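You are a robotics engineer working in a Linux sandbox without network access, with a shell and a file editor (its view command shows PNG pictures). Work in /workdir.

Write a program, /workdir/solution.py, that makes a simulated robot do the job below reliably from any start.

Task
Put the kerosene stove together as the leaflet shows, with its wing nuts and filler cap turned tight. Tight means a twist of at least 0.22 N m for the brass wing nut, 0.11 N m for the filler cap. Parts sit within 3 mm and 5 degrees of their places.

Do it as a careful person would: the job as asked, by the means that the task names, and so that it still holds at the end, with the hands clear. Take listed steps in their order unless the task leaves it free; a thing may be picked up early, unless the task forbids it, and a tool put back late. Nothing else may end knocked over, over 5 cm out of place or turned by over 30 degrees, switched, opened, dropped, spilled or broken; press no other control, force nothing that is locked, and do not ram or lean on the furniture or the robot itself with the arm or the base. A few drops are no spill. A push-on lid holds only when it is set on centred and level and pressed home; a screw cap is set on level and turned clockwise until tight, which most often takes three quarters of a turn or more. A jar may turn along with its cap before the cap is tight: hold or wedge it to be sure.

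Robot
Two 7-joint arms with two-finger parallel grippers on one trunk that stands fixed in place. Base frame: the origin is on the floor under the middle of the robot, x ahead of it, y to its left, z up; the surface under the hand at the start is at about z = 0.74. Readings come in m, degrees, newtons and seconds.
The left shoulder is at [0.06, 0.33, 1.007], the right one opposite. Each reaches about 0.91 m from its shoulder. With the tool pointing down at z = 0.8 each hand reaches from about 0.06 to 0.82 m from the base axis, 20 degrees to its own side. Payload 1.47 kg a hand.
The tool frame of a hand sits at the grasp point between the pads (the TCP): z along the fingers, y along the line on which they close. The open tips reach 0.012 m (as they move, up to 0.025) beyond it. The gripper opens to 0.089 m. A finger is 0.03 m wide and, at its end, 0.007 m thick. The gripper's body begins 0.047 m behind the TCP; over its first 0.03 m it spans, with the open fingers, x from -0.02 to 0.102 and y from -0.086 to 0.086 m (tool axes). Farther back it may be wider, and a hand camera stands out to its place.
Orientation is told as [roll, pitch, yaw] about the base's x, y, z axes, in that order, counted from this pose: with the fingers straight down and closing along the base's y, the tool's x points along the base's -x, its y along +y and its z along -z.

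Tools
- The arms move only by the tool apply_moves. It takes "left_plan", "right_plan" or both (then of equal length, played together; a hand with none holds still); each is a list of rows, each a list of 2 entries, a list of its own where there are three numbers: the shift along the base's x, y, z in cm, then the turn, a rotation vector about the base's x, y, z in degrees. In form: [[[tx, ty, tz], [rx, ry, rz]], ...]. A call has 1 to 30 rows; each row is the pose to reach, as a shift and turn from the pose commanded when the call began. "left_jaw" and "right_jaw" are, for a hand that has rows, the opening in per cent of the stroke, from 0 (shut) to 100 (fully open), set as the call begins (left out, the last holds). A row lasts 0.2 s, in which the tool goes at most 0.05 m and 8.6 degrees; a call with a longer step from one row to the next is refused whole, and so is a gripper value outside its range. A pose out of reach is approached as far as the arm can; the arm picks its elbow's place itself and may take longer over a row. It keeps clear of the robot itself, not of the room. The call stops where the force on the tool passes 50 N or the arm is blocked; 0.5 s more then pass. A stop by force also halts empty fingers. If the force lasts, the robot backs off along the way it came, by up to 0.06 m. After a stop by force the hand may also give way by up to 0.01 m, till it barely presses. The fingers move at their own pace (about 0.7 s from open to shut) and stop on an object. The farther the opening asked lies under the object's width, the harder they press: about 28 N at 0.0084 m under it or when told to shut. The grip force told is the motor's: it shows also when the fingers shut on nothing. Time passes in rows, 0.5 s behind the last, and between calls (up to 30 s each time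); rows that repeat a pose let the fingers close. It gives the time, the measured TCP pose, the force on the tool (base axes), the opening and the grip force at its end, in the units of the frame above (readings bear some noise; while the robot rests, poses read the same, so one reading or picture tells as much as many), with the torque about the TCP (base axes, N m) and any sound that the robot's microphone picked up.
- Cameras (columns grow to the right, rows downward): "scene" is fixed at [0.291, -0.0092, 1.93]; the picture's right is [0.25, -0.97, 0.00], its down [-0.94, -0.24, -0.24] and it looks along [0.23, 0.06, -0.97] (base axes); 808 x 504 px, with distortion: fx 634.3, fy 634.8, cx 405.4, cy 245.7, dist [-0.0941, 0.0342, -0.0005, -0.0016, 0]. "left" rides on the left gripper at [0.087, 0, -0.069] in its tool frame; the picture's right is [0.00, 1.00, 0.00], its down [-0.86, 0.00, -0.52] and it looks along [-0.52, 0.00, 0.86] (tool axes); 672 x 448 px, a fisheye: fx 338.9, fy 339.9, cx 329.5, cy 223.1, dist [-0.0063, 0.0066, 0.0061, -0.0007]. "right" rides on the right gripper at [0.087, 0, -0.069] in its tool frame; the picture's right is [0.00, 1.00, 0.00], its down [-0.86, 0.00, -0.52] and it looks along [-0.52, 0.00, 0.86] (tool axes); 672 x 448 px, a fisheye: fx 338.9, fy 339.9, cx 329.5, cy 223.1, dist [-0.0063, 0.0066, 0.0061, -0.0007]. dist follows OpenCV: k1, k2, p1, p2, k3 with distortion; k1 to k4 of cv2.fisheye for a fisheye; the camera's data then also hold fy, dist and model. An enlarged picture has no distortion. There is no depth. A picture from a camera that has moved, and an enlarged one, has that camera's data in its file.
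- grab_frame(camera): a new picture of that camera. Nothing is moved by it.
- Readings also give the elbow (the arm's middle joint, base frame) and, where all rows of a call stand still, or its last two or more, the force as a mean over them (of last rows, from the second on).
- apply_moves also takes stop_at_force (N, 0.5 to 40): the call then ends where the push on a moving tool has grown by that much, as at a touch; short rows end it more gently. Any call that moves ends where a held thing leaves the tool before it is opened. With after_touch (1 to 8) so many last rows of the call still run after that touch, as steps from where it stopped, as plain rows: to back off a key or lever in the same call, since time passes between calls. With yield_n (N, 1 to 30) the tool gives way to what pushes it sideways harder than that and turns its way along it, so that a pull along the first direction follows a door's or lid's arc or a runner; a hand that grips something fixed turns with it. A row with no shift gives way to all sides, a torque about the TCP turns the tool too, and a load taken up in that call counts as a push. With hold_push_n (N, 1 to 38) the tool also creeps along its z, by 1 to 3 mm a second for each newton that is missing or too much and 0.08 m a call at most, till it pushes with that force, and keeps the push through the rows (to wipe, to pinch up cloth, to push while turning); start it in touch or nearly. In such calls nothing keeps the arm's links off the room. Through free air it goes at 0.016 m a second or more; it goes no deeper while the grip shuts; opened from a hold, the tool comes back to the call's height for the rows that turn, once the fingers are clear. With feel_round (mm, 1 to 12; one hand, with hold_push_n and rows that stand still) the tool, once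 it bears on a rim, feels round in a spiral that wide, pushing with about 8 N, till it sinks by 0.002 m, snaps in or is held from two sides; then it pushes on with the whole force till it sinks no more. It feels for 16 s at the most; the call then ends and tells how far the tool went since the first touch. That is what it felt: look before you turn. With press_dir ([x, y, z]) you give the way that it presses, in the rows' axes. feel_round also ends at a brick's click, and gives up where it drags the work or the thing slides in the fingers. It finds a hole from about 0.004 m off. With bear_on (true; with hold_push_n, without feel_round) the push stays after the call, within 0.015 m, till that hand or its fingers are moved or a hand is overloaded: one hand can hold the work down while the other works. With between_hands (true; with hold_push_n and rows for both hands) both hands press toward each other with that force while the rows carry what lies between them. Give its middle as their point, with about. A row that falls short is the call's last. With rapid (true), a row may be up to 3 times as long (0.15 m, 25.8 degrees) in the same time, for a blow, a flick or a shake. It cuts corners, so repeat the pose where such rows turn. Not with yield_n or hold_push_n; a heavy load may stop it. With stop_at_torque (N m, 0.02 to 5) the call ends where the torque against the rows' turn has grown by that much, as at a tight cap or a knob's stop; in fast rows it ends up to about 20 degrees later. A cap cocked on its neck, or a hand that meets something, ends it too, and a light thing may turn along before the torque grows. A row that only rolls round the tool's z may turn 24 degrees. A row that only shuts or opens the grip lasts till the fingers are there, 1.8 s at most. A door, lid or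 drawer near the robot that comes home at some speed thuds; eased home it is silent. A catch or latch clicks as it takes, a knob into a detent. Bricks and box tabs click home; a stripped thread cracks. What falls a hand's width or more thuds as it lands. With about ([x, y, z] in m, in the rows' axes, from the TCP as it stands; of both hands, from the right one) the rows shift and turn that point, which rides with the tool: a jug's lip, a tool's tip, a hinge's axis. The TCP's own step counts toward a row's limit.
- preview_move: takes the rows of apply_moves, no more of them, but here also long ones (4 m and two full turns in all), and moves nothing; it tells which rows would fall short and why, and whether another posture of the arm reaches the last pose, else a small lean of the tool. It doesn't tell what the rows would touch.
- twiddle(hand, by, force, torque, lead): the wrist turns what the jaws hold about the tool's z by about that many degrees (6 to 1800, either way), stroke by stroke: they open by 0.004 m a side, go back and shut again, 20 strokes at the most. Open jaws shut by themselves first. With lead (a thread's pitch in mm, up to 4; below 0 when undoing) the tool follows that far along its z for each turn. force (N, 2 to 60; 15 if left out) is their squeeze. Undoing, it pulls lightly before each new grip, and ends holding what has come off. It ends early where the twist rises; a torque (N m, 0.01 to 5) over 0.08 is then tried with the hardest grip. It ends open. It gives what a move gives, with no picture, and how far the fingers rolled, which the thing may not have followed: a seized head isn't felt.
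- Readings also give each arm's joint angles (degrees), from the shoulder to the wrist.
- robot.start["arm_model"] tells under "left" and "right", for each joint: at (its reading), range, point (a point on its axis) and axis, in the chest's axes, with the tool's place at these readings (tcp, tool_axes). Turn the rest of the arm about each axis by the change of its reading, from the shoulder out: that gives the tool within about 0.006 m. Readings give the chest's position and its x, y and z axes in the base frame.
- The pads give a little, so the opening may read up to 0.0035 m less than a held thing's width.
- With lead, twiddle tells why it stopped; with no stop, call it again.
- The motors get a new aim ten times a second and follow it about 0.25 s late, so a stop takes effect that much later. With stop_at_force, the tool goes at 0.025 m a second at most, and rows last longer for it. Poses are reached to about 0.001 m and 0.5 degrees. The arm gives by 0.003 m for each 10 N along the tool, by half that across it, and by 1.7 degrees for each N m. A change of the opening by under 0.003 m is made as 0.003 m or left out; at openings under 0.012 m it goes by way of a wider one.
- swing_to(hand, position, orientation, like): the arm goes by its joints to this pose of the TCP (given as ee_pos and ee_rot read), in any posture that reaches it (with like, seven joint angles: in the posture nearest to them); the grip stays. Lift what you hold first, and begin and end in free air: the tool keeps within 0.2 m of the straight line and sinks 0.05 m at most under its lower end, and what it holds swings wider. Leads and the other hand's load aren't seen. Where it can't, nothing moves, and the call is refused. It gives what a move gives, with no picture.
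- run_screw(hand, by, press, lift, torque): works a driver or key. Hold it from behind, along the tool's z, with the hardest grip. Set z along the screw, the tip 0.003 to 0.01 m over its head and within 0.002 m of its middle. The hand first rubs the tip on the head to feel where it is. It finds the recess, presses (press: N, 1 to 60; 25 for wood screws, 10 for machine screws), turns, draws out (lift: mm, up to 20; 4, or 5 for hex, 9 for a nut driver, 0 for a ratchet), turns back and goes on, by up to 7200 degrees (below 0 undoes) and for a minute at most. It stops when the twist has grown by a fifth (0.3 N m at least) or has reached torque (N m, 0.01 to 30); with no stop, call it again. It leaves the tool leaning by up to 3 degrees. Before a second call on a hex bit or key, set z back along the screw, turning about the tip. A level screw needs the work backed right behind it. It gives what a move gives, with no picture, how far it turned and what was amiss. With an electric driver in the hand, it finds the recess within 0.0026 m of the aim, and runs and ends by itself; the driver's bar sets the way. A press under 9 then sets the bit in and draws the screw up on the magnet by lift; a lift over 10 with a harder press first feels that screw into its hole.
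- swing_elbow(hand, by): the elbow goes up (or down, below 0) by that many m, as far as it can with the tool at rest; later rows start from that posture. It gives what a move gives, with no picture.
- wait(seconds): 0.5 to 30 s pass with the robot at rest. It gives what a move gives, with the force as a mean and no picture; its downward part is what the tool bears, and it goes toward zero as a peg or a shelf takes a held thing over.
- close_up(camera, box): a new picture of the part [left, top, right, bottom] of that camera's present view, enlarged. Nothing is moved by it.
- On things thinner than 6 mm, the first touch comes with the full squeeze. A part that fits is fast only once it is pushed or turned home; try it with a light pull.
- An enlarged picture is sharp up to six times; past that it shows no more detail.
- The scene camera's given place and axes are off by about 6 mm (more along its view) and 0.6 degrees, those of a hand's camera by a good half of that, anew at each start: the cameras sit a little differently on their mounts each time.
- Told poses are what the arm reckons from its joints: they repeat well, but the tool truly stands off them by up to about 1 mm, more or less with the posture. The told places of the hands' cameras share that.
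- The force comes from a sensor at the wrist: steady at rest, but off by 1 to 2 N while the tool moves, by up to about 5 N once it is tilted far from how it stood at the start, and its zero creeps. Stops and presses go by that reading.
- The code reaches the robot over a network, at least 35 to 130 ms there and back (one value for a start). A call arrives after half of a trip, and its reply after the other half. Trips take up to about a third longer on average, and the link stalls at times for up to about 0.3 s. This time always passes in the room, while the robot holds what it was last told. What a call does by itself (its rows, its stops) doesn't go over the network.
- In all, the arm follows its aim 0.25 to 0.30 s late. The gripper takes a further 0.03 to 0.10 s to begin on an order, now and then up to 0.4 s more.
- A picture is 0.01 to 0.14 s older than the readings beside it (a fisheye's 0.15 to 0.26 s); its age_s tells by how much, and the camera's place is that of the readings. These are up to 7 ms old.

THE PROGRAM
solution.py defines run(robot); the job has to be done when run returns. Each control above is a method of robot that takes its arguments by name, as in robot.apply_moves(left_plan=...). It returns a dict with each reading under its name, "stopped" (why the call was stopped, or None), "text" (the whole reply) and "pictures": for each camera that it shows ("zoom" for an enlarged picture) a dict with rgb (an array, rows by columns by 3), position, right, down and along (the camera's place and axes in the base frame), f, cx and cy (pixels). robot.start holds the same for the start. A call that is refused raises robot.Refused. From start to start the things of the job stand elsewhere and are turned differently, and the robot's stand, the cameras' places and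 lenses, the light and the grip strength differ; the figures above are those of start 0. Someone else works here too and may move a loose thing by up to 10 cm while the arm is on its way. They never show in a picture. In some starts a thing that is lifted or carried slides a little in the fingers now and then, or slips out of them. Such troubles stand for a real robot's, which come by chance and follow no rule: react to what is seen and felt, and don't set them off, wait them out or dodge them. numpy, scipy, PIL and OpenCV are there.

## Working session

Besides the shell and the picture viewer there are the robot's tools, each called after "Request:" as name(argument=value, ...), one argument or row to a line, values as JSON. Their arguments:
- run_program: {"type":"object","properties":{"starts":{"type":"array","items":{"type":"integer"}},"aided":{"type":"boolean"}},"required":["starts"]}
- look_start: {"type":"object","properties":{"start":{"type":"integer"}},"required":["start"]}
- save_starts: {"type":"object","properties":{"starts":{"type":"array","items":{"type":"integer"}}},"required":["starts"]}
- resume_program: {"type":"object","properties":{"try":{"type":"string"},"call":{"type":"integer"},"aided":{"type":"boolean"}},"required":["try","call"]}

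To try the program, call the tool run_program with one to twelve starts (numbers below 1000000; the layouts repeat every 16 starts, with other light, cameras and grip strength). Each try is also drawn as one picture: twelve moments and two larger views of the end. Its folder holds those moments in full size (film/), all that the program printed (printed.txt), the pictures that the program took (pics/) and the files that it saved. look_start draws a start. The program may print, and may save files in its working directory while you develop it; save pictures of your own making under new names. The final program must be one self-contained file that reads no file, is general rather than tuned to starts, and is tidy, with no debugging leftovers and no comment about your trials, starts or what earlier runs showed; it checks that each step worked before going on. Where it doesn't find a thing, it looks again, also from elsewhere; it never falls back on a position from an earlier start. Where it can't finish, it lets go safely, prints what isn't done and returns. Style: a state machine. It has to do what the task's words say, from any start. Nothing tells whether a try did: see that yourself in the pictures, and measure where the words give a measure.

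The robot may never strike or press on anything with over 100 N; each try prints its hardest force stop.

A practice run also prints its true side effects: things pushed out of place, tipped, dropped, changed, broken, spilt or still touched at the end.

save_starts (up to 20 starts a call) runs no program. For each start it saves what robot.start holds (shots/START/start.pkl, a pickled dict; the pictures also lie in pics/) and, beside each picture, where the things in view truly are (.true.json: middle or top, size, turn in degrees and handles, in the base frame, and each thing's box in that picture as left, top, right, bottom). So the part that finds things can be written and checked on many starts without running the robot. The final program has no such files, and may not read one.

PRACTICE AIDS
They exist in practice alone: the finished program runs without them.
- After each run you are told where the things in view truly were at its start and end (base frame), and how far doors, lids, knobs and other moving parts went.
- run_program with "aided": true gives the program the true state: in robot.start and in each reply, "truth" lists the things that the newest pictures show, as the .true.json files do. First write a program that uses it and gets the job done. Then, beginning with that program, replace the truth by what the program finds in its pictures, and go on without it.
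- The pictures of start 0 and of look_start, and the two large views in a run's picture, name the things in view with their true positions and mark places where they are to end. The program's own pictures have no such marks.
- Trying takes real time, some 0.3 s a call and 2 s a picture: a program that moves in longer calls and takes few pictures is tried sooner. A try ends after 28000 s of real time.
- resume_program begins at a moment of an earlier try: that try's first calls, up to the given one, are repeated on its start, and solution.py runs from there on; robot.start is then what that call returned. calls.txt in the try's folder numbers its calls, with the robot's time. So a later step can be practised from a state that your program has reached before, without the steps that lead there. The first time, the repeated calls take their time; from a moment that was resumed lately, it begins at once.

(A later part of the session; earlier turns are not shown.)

```bash
cd /workdir && sed -n 256,616p src/g_task.py
```

```text
    # Moving parts

    def plan(self):
        self.rounds += 1
        if not self.seats or self.setbacks >= PATIENCE or self.rounds > 5 * PATIENCE:
            return State.FINISH
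        if not self.placed and not self.bench.loose(self.seats[0].kind):
            print(f"Looking again for the {self.seats[0].kind}.")
            self.setbacks += 1
            return State.SEEK
        first = self.planner.fetch_tank_near()
        if self.placed and not first:
            return State.TIGHTEN
        self.errand = first or self.planner.next_errand(self.seats[0])
        if self.errand.seat is not ON_THE_TABLE:
            self.errand.goal = inverse(self.bench.tank.pose) @ self.errand.goal
        self.misses = 0
        return State.FETCH

    @property
    def target(self):
        """Where the errand's part is to go; a seat goes along with the tank."""
        return self.errand.goal if self.errand.seat is ON_THE_TABLE else self.bench.tank.pose @ self.errand.goal

    def fetch(self):
        """Takes the hand over the part and looks where it really is."""
        thing, arm, grip = self.errand.thing, self.errand.arm, self.errand.grip
        self.bench.travel(arm, shifted(thing.pose @ grip.pose, z=grip.lift), grip.opening)
        if self.review(arm.look(), thing.position):
            return State.PLAN
        pose, match = find_near(thing, [arm.look(thing.skin)], self.bench.others(thing))
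        if match.share < SEEN:
            self.lose(thing)
            raise Trouble(f"the {thing.kind} isn't where it was")
        shift, turn = step_between(thing.pose, pose)
        self.bench.put(thing, pose)
        return State.PICK if length(shift) < 6 * MM and length(turn) < 12 else State.PLAN

    def pick(self):
        thing, arm, grip = self.errand.thing, self.errand.arm, self.errand.grip
        goal = thing.pose @ grip.pose
        before = goal @ frame((0, 0, -grip.thrust))
        arm.line_up(shifted(before, z=grip.lift))
        arm.touch(before, shifted(goal, z=-grip.sink))
        if arm.aim[2, 3] > goal[2, 3] + 2.5 * MM:
            self.planner.blocked[arm].append(goal)
            raise Trouble(f"the hand met something on its way down to the {thing.kind}")
        arm.set_jaws(0)
        if abs(arm.opening - grip.width) > min(LOOSE, grip.tolerance * (1 + self.setbacks)):
            raise Trouble(f"the fingers didn't close on the {thing.kind} as they should")
        held = inverse(arm.pose) @ thing.pose
        held[1, 3] = inverse(grip.pose)[1, 3]
        arm.load = Load(thing, held, grip, held)
        if grip.draws:
            return State.SLIDE
        stopped = arm.follow([shifted(arm.aim, z=grip.lift * share) for share in (0.05, 0.15, 0.3, 0.5, 0.75, 1, 1)])
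        if not arm.holding:
            arm.load = None
            self.lose(thing)
        if stopped or not arm.load:
            raise Trouble(f"the {thing.kind} didn't come up with the hand")
        self.bench.holders.pop(thing, None)
        return State.AIM

    def slide(self):
        """Draws a thing along the table, and looks how it has swung about the fingers."""
        thing, arm = self.errand.thing, self.errand.arm
        load, arm.load = arm.load, None
        poses = drawn(arm.aim @ load.pose, self.target) @ inverse(load.pose)
        room = min(4, arm.room(poses[[0, -1]]).min())
        stopped = arm.follow([arm.within_reach(pose, room) for pose in poses], stop_at_force=25)
        self.bench.put(thing, shifted(self.target, *(arm.pose @ load.pose - self.target)[:2, 3]))
        pads = frame((arm.pose @ frame((0, 0, 11 * MM)))[:3, 3])
        arm.set_jaws(load.grip.opening)
        arm.rise(load.grip.lift)
        if thing is self.bench.tank:
            pose = self.locate(thing, next(self.outlooks(thing.top, (0.32, 0.4)), arm).look())
        else:
            view, others = arm.look(), self.bench.others(thing, *self.bench.contents(thing))
            pose, match = find_near(best_place(thing, [view], others, span(-45, 45, 0.5), about=pads), [view], others)
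            pose = pose if match.share >= SEEN else self.locate(thing, view)
        if pose is not None:
            self.bench.put(thing, pose)
        if stopped:
            raise Trouble(f"the {thing.kind} wouldn't slide ({stopped})")
        return State.PLAN

    def aim(self):
        """Carries the part over its place, and looks how it sits in the fingers and where the tank stands."""
        thing, arm, seat = self.errand.thing, self.errand.arm, self.errand.seat
        clear = max(seat.hover, 236 - seat.level) if seat is not ON_THE_TABLE else seat.hover
        heights = np.linspace(clear, seat.hover, 8) * MM
        above = [shifted(self.target @ inverse(arm.load.pose), z=height) for height in heights]
        self.bench.travel(arm, next((pose for pose in above if arm.room(pose) > 2), above[-1]))
        thing.pose = arm.pose @ arm.load.pose
        if seat is not ON_THE_TABLE:
            if not self.look_at_stove(arm.look()):
                raise Trouble("the tank isn't where it was")
            self.bench.move(arm, shifted(self.target @ inverse(arm.load.pose), z=seat.hover * MM))
        elif self.review(arm.look(), self.target[:3, 3]):
            self.misses += 1
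            raise Trouble(f"things have moved where the {thing.kind} was to be put down")
        thing.pose = arm.pose @ arm.load.pose
        mouth = thing.at(shifted(self.target, z=seat.entry * MM))
        view = arm.look(np.vstack([thing.skin, mouth.skin]))
        if not (self.look_at_load(arm, view) or seat is ON_THE_TABLE) or not arm.holding:
            raise Trouble(f"the {thing.kind} isn't to be seen in the fingers")
        if seat is not ON_THE_TABLE:
            self.look_at_guide(seat, view)
        return State.INSERT

    def look_at_load(self, arm, view):
        """Notes how the part sits in the fingers; tells whether the view shows it there."""
        thing = arm.load.thing
        pads = arm.pose @ frame((0, 0, fingertip(arm.opening) - 6 * MM))
        pose, match = find_held(thing.at(arm.pose @ arm.load.taken), view, self.bench.others(thing), pads)
        if match.share >= SEEN:
            thing.pose, arm.load.pose = pose, inverse(arm.pose) @ pose
        return match.share >= SEEN

    def look_at_stove(self, view):
        """Notes where the tank stands; tells whether that is about where it stood. Small changes count only in part."""
        tank = self.bench.tank
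        pose = self.locate(tank, view)
        if pose is None:
            return False
        shift, turn = step_between(tank.pose, pose)
        weight = 0.35 if length(shift) < 4 * MM and length(turn) < 1.5 else 1
        self.bench.put(tank, shifted(tank.pose, *weight * shift) @ frame(yaw=weight * turn[2]))
        return length(shift) < 15 * MM and length(turn) < 8

    def look_at_guide(self, seat, view):
        """Notes more exactly where the stove stands, by that part of it which guides the next one."""
        tank, guide = self.bench.tank, self.bench.all(seat.guide)[0]
        pose, match = find_exactly(guide, view, self.bench.others(guide))
        if match.share >= PLAIN + 0.05:
            self.bench.put(tank, shifted(tank.pose, *pose[:2, 3] - guide.position[:2]))

    def insert(self):
        """Lowers the part by feel; where it lands on a rim, tries again a little to the side."""
        thing, arm, seat = self.errand.thing, self.errand.arm, self.errand.seat
        home, opening = self.target @ inverse(arm.load.pose), arm.opening
        if self.planner.effort(arm, shifted(home, z=seat.rest + 5 * MM)[None], opening, 0, [], 75)[0] == np.inf:
            raise Trouble(f"the {thing.kind} sits so askew that the hand can't set it right")
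        for peck in PECKS @ frame(yaw=-arm.yaw)[:2, :2]:
            if self.lower(arm, shifted(home, *peck), seat) or not arm.holding:
                return State.RELEASE
            arm.go(shifted(arm.aim, z=home[2, 3] + (seat.entry + 6) * MM - arm.aim[2, 3]))
            if abs(arm.opening - opening) > 1.5 * MM:
                raise Trouble(f"the {thing.kind} has shifted in the fingers")
        raise Trouble(f"the {thing.kind} doesn't go into its place")

    @staticmethod
    def lower(arm, home, seat):
        """Takes the hand straight down toward its pose at the seat; tells whether the part went into its guide.

        A nut that stops on the point of its post gets a second push. A wide part that catches with its far side
        only twists the wrist.
        """
        def height():
            return (arm.pose[2, 3] - home[2, 3]) / MM

        end = -3 if seat.drop is None else seat.drop
        arm.line_up(shifted(home, z=(seat.entry + 6) * MM))
        torque = arm.reading("wrist_torque")
        touched = (arm.touch(shifted(home, z=max(end + 1, seat.entry - 6) * MM), step=2 * MM)
                   or arm.touch(shifted(home, z=end * MM)))
        if touched and seat.thread and seat.inside < height() < seat.entry - 1:
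            arm.touch(shifted(home, z=end * MM), step=2 * MM)
        caught = seat.drop is not None and length(arm.reading("wrist_torque") - torque) > 0.28
        return not caught and (not touched or height() < seat.inside)

    def release(self):
        thing, arm, seat = self.errand.thing, self.errand.arm, self.errand.seat
        load, arm.load, thing.pose = arm.load, None, self.target
        arm.set_jaws(load.grip.release)
        arm.rise(min(0.06, seat.hover * MM - seat.rest))
        if seat is not ON_THE_TABLE:
            return State.CHECK
        if abs(lean(thing.pose) - lie_of(thing).slant) < 3:
            return State.PLAN
        self.lose(thing)
        return State.SEEK

    def check(self):
        """Looks whether the part sits in its place, from other sides too if the first view leaves a doubt."""
        thing, seat = self.errand.thing, self.errand.seat
        seated = self.looks_seated(self.errand.arm)
        for arm in [] if seated else self.outlooks(thing.top, (0.22, 0.28, 0.34)):
            self.look_at_stove(arm.look())
            seated = self.looks_seated(arm)
            if seated:
                break
        if not seated:
            self.lose(thing)
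            raise Trouble(f"the {thing.kind} doesn't sit in its place")
        self.bench.holders[thing] = self.bench.tank
        if seat.thread:
            self.placed = thing
        else:
            self.tick_off()
        return State.PLAN

    def looks_seated(self, arm):
        thing, seat = self.errand.thing, self.errand.seat
        slack = seat.thread.slack * MM if seat.thread else 0
        view = arm.look(thing.at(shifted(self.target, z=slack)).skin)
        self.look_at_guide(seat, view)
        thing.pose = shifted(self.target, z=slack)
        spread = (0.7 * MM, 0.7 * MM, 3 * MM, 1.5, 1.5, 5)
        pose, match = fit(thing, [view], self.bench.others(thing), spread, reaches=COARSE)
        shift = thing.at(pose).middle - thing.middle
        return (match.share >= PLAIN and match.count >= 12 and length(shift[:2]) < 3 * MM and lean(pose) < 5
                and abs(shift[2]) < (8 if seat.thread else 3) * MM)

    def tick_off(self):
        print(f"Done: {self.seats.pop(0).kind}.")
        self.placed, self.setbacks, self.rounds = None, 0, 0

    # Screwing

    def tighten(self):
        """Screws the cap or a nut down stroke by stroke until the wrist feels that it is tight."""
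        thing, seat = self.placed, self.seats[0]
        thread, home = seat.thread, TABLE + seat.level * MM
        tips = thread.tips * MM + fingertip(8 * MM if thread.winged else 2 * thing.shape.radius)

        def tool(yaw, rise=0.0):
            return tool_pose(thing.position + (0, 0, tips + rise), yaw=yaw)

        def first_yaw():
            return high - (high - bearing(thing.pose[:3, 0])) % 180 if thread.winged else high

        arm, high, low = self.planner.turning_room(thing, tool(0, 2 * MM)[:3, 3], thread)
        sightings = []
        for yaw in (max(low, high - 180), high):
            self.bench.travel(arm, tool(yaw, 0.025), thread.wide * MM)
            sightings.append(self.look_at_screw(arm, thing, seat))
        thing.pose = frame((*np.mean(sightings, 0)[:2, 3], thing.position[2]), yaw=bearing(sightings[-1][:3, 0]))
        clearing = 2.5 * MM if thread.winged else 0
        self.bench.move(arm, tool(first_yaw(), 0.025))
        if arm.touch(tool(first_yaw(), clearing)):
            raise Trouble(f"the hand met something on its way down to the {thing.kind}")
        left, highest = 360 * (thing.position[2] - home) / (thread.pitch * MM), home + (thread.slack + 2) * MM
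        zero = arm.reading("wrist_torque")[2]
        for stroke in itertools.count():
            start = first_yaw()
            arm.set_jaws(thread.shut * MM)
            if thread.winged and (stroke % 4 == 0 or left < 360):
                arm.touch(tool(start, -6 * MM))
                highest = np.clip(arm.pose[2, 3] - tips + 0.7 * MM, home - MM, highest)
                thing.pose = shifted(thing.pose, z=highest - thing.position[2])
            tight, angle = self.screw_in(arm, tool(start, 0 if thread.winged else -0.5 * MM), min(start - low, 190),
                                         left - 360, zero, thread.torque)
            arm.set_jaws(thread.wide * MM)
            sunk = min(thread.pitch * MM * angle / 360, max(0.0, thing.position[2] - home))
            thing.pose = frame(thing.position - (0, 0, sunk), yaw=start - angle + 9)
            left -= max(angle, 30)
            if tight or left < -1080:
                break
            if arm.roll(tool(start - angle, clearing), start - angle - first_yaw(), 22):
                raise Trouble(f"the hand was stopped while turning back over the {thing.kind}")
        arm.rise(0.04)
        if not tight:
            raise Trouble(f"the {thing.kind} turns without getting tight")
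        if thing.position[2] > home + 3 * MM:
            raise Trouble(f"the {thing.kind} jams before it is down")
        self.tick_off()
        return State.PLAN

    def look_at_screw(self, arm, thing, seat):
        """Where one view shows the cap or nut; the camera's errors cancel in two views from opposite sides."""
        if self.setbacks:
            self.look_at_stove(arm.look())
        view = arm.look(thing.skin, 0.02)
        self.look_at_guide(seat, view)
        poses = thing.pose @ frame(yaw=np.arange(0, thing.shape.period or 1, 15))
        spread = (1.5 * MM, 1.5 * MM, (0.5 + 2 * bool(self.setbacks)) * MM, 0.5, 0.5, 10)
        pose, match = best_fit(thing, poses, [view], self.bench.others(thing), spread)
        return pose if match.share >= SEEN else thing.pose

    @staticmethod
    def screw_in(arm, start, limit, free, zero, torque):
        """Turns clockwise up to the limit: fast through the free angle, then slowly, and in steps once the twist grows.

        Gives whether the twist got to the torque or stayed near it for long, and the angle turned.
        """
        angle, wary, firm = 0.0, 0, 0
        while angle < limit - 1:
            if wary:
                step, pace, options = 1.6, 2, {}
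            elif angle < free - 10:
                step, pace, options = min(limit, free) - angle, 22, {"stop_at_torque": 0.15}
            else:
                step, pace, options = min(limit - angle, 26), 2, {"stop_at_torque": 0.12}
            stopped = arm.roll(start @ frame(yaw=angle), step, pace, **options)
            if length(arm.reading("ft_force")) > 25:
                raise Trouble("the hand is blocked while turning")
            angle += max(1, wrap(tool_angles(start)[2] - angle - step / 2 - arm.yaw) + step / 2) if stopped else step
            felt = arm.reading("wrist_torque")[2] - zero
            firm += felt > 0.7 * torque
            if felt >= torque or firm > 16:
                return True, angle
            wary = 6 if felt > 0.08 or (stopped and options) else max(0, wary - 1)
        return False, angle

    # Getting out of trouble

    def recover(self):
        """Takes the hands away from the work, and tries the errand again or puts the part down."""
        for arm in self.arms:
            if arm.load and not arm.holding:
                thing = arm.load.thing
                thing.pose = arm.pose @ arm.load.pose
                if self.errand.seat is not ON_THE_TABLE and length(thing.position[:2] - self.target[:2, 3]) < 5 * MM:
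                    return State.RELEASE
                thing.pose, arm.load = thing.spot @ laid_down(thing), None
                self.lose(thing)
            if not arm.load and not arm.is_at(arm.rest_pose):
                arm.set_jaws(min(STROKE, arm.opening + 10 * MM))
            if arm.aim[2, 3] < HEADROOM + 0.1:
                arm.rise(0.06)
        if not self.surveyed:
            return State.SURVEY
        arm = next((arm for arm in self.arms if arm.load), None)
        if not arm:
            return State.SEEK if self.lost else State.PLAN
        self.misses += 1
        if self.setbacks >= PATIENCE or self.misses >= 2:
            self.errand = self.planner.set_down(arm) or self.errand
        return State.AIM

    def finish(self):
        """Puts down whatever is still held, takes the hands clear and tells what isn't done."""
        for step in (self.take_aside, self.let_go, self.bench.park):
            for arm in self.arms:
                try:
                    step(arm)
                except Trouble as trouble:
                    print(f"Setback: {trouble}.")
        left = ", ".join(seat.kind for seat in self.seats)
        print(f"Not done: {left}." if left else "The stove is put together.")
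        return State.END

    def take_aside(self, arm):
        errand = arm.load and self.planner.set_down(arm)
        if errand:
            self.bench.travel(arm, shifted(errand.goal @ inverse(arm.load.pose), z=errand.grip.lift))

    @staticmethod
    def let_go(arm):
        load, arm.load = arm.load, None
        if load:
            arm.touch(shifted(arm.aim, z=TABLE - arm.aim[2, 3]))
            arm.set_jaws(load.grip.release)
            arm.rise(load.grip.lift)


def run(robot):
    Builder(robot).run()
```

```bash
cd /workdir && ls runs/060_start169 runs/061_start169; grep -n -i "block" runs/060_start169/calls.txt | head; cat dev/hooks.py | head -80; ls -t dev | head -8
```

```text
runs/060_start169:
calls.txt
film
film.png
kept
pics
printed.txt
solution.py

runs/061_start169:
calls.txt
film
film.png
now.png
pics
printed.txt
solution.py


# ---- development hooks
import pickle as _pk, time as _time, sys as _sys, os as _os, builtins as _bi, traceback as _tb
import warnings as _w; _w.filterwarnings('ignore',message='Gimbal')
np.set_printoptions(precision=4,suppress=True,linewidth=170)
_log=open('log.txt','w',buffering=1); _n=[0]; _t0=_time.time(); _B=[None]
def log(*a): _bi.print(*a,file=_log)
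def print(*a):
    log('>>',*a)
    if not a[0].startswith('Done'): _bi.print(f'#{_n[0]}',*a)
def mm(p): return (np.asarray(p)*1000).round(1)
_call=Link.call
def _f(v,d=1,k=1): return ','.join(f'{x*k:.{d}f}' for x in v)
def _logged(self,control,**k):
    r=_call(self,control,**k); _n[0]+=1
    if control in('grab_frame','close_up'): return r
    side='left' if 'left_plan' in k or k.get('hand')=='left' else 'right' if 'right_plan' in k or k.get('hand')=='right' else getattr(self,'side','left'); self.side=side
    g=lambda n:r.get(f'{side}_{n}')
    opts=' '.join(f"{a.split('_')[-1]}={b:.3g}" if isinstance(b,float) else f"{a.split('_')[-1]}={b}" for a,b in k.items() if 'plan' not in a and a not in('like','position','orientation','hand'))
    st=(r['stopped'] or ''); st=st.split('): ')[-1][:26] if st else ''
    log(f"#{_n[0]} t{r['time']:.0f} {side[0]}{len(k.get(side+'_plan',[])) or control} {opts} P{_f(g('ee_pos'),1,1000)} R{_f(g('ee_rot'))} F{_f(g('ft_force'))} T{_f(g('wrist_torque'),2)} w{g('width')*1000:.1f}/{g('grip_force'):.0f} {st}",*['SOUND '+l[:90] for l in r['text'].splitlines() if any(w in l.lower() for w in ('sound','heard','thud','crack','click','microph'))],'| q',_f(g('joint angles'),0))
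    return r
Link.call=_logged
def overlay(name,v,things,others=(),scale=1):
    im=cv2.resize(v.rgb,None,fx=scale,fy=scale,interpolation=cv2.INTER_CUBIC)
    for t in things:
        e=v.visible_edges(t,[o for o in others if o is not t])
        for u in v.project(carry(t.pose,e[:,:3])): cv2.circle(im,tuple((((u+0.5)*scale-0.5)*16).round().astype(int).tolist()),12,(0,255,255),-1,cv2.LINE_AA,4)
    cv2.imwrite(f'o{_n[0]:04d}_{name.replace(" ","_")}.jpg',im[...,::-1])
class _P(_pk.Pickler):
    def persistent_id(s,o):
        if isinstance(o,type) and globals().get(o.__name__) is o and o.__module__==Link.__module__: return ('c',o.__name__)
        if isinstance(o,Shape):
            for k,v in SHAPES.items():
                if v is o: return ('s',k)
        if isinstance(o,Seat) and o in LEAFLET+[ON_THE_TABLE]: return ('l',(LEAFLET+[ON_THE_TABLE]).index(o))
        if o is s.robot: return ('r',0)
        if isinstance(o,np.ndarray) and o.size>50000: return ('n',0)
class _U(_pk.Unpickler):
    def persistent_load(s,p): return globals()[p[1]] if p[0]=='c' else SHAPES[p[1]] if p[0]=='s' else (LEAFLET+[ON_THE_TABLE])[p[1]] if p[0]=='l' else None if p[0]=='n' else s.robot
def save(b,name):
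    with open(f'{name}.pkl','wb') as f:
        p=_P(f); p.robot=b.link.robot; p.dump((b,_n[0]))
def restore(path,robot):
    u=_U(open('/workdir/runs/'+path+'.pkl','rb')); u.robot=robot
    b,_n[0]=u.load(); b.link.readings.update(robot.start); _B[0]=b
    for a in b.arms:
        if length(a.aim[:3,3]-a.pose[:3,3])>0.003: log('REPLAY DIVERGED',desc(a.aim),desc(a.pose)); a.aim=a.pose
    return b
def desc(p): return f"[{_f(p[:3,3],1,1000)} | {_f(Rotation.from_matrix(p[:3,:3]).as_euler('xyz',degrees=True))}]"
Match.__repr__=lambda m:f'M({m.share:.2f},{m.count})'
def shot(a,name,half=0.045,z=0.02):
    v=a.look(carry(a.pose,np.array([[0,-half,z],[0,half,z]]))); cv2.imwrite(f's{_n[0]:04d}_{name}.jpg',v.rgb[...,::-1]); return v
def _state(name):
    f=getattr(Builder,name)
    def g(self):
        _B[0]=self; c=_time.process_time()
        if name=='plan': save(self,f'p{_n[0]:04d}')
        log('==',name,self.seats[0].kind if self.seats else '',f'real {_time.time()-_t0:.0f}')
        r=f(self); e=self.errand
        if name=='plan' and r is State.FETCH: log('  errand',e.thing.kind,e.arm.side,'seat' if e.seat is not ON_THE_TABLE else 'RELAY '+desc(e.goal),f'{e.effort:.1f}',_f(tool_angles(e.thing.pose@e.grip.pose),0),'->',_f(tool_angles(self.target@e.grip.pose),0),f'cpu {_time.process_time()-c:.0f}')
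        return r
    setattr(Builder,name,g)
for _s in State:
    if _s is not State.END: _state(_s.value)
_depth=[0]; _solve=solve; _x=[None]
def solve(*a):
    r=_solve(*a); _x[0]=r[0]; return r
def _traced(name):
    f=globals()[name]
    def g(thing,*a,**k):
        _depth[0]+=1
        try: r=f(thing,*a,**k)
        finally: _depth[0]-=1
        if _depth[0]: return r
        try:
            who=_sys._getframe(1).f_code.co_name
            if who=='locate': who=_sys._getframe(2).f_code.co_name
            if name=='search': log('  search',who,thing,a[0].slant,[(round(s,2),desc(t.pose)) for s,t in r])
t8.py
t7.py
lib.py
t6.py
r3.py
near.py
moved.py
r2.py
```

```bash
cd /workdir && for f in $(ls -t dev/e2*.py | head -2); do echo "== $f"; cat $f; done
```

```text
== dev/e27.py

import warnings; warnings.simplefilter('ignore')
_insert=Builder.insert
def insert(self):
    thing,arm,seat=self.errand.thing,self.errand.arm,self.errand.seat
    if seat is not ON_THE_TABLE and not getattr(thing,'tried',0):
        thing.tried=1
        for k,(r,h) in enumerate(((1.5,0),(2,120),(3,240),(3.5,60),(4.5,170))):
            home=self.target@inverse(arm.load.pose); off=polar(r*MM,h); force=(8,6,8,10,8)[k]
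            log('TRY',thing.kind,r,h,force,'home',desc(shifted(home,z=seat.entry*MM)))
            arm.line_up(shifted(home,*off,(seat.entry+6)*MM))
            arm.touch(shifted(home,*off,(seat.entry-4)*MM),step=2*MM)
            rep=arm.link.call('apply_moves',**{arm.side+'_plan':[[[0,0,0],[0,0,0]]]*2},hold_push_n=force,feel_round=5,press_dir=[0,0,-1])
            log('TEXT',[l for l in rep['text'].splitlines() if not l.startswith(('left','right','chest','time'))],rep['stopped'])
            log('GOT',_f(arm.pose[:3,3]-home[:3,3],1,1000))
            arm.aim=arm.pose
            arm.go(shifted(arm.aim,z=home[2,3]+seat.hover*MM-arm.aim[2,3]),step=0.008)
            if not arm.holding: raise Trouble('lost')
            thing.pose=arm.pose@arm.load.pose
            v=arm.look(np.vstack([thing.skin,thing.at(shifted(self.target,z=seat.entry*MM)).skin])); self.look_at_load(arm,v); self.look_at_guide(seat,v)
    return _insert(self)
Builder.insert=insert
Builder.tighten=lambda self:(self.tick_off(),State.PLAN)[1]
def run(robot):
    b=Builder(robot); b.seats=[LEAFLET[0],LEAFLET[6],*LEAFLET[12:15]]; b.run()
== dev/e26.py

_next=Planner.next_errand; _fin=Builder.finish
TODO={}
def next_errand(self,seat):
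    for th in self.bench.loose(seat.kind):
        for slant in TODO.get(seat.kind,[])[:1]:
            if abs(slant-lean(th.pose))<100 and getattr(th,'laid',0)<1+(seat.kind=='cap') and all(getattr(o,'laid',0)==0 for o in self.bench.loose(seat.kind) if o is not th):
                for up in (0.005,0.015,0.028):
                    goals=np.array([frame(s+(0,0,up),yaw=y)@resting(th.kind,slant) for s in self.spots(th)[:3] for y in range(0,360,30)])
                    e=self.errand(th,goals)
                    if e: TODO[seat.kind].pop(0); th.laid=getattr(th,'laid',0)+1; log('LAY',th.kind,slant,up); return e
                if not getattr(th,'rel',0) and seat.kind!='wick':
                    th.rel=1; e=self.relay(th)
                    if e: return e
    if seat.kind=='wick':
        loose=self.bench.loose; self.bench.loose=lambda k:[t for t in loose(k) if not t.standing] or loose(k)
        try: return _next(self,seat)
        finally: del self.bench.loose
    return _next(self,seat)
Planner.next_errand=next_errand
_confirm=Builder.confirm
def confirm(self,thing):
    if self.lost: thing.laid=getattr(self.lost,'laid',0)
    return _confirm(self,thing)
Builder.confirm=confirm
def finish(self):
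    if self.seats and not any(a.load for a in self.arms):
        print('SKIP',self.seats[0].kind); k=self.seats[0].kind
        if self.missing(k): PARTS[k]-=1
        self.tick_off(); return State.PLAN
    return _fin(self)
Builder.finish=finish
Builder.tighten=lambda self:(self.tick_off(),State.PLAN)[1]
PATIENCE=6
import warnings; warnings.simplefilter('ignore')
def run(robot):
    TODO.update({'wick':[35],'cap':[85,165],'spreader':[88],'wide sleeve':[80],'nut':[88,85,88]})
    b=Builder(robot); b.seats=[LEAFLET[0],*LEAFLET[7:11],*LEAFLET[12:16]]; b.run()
```

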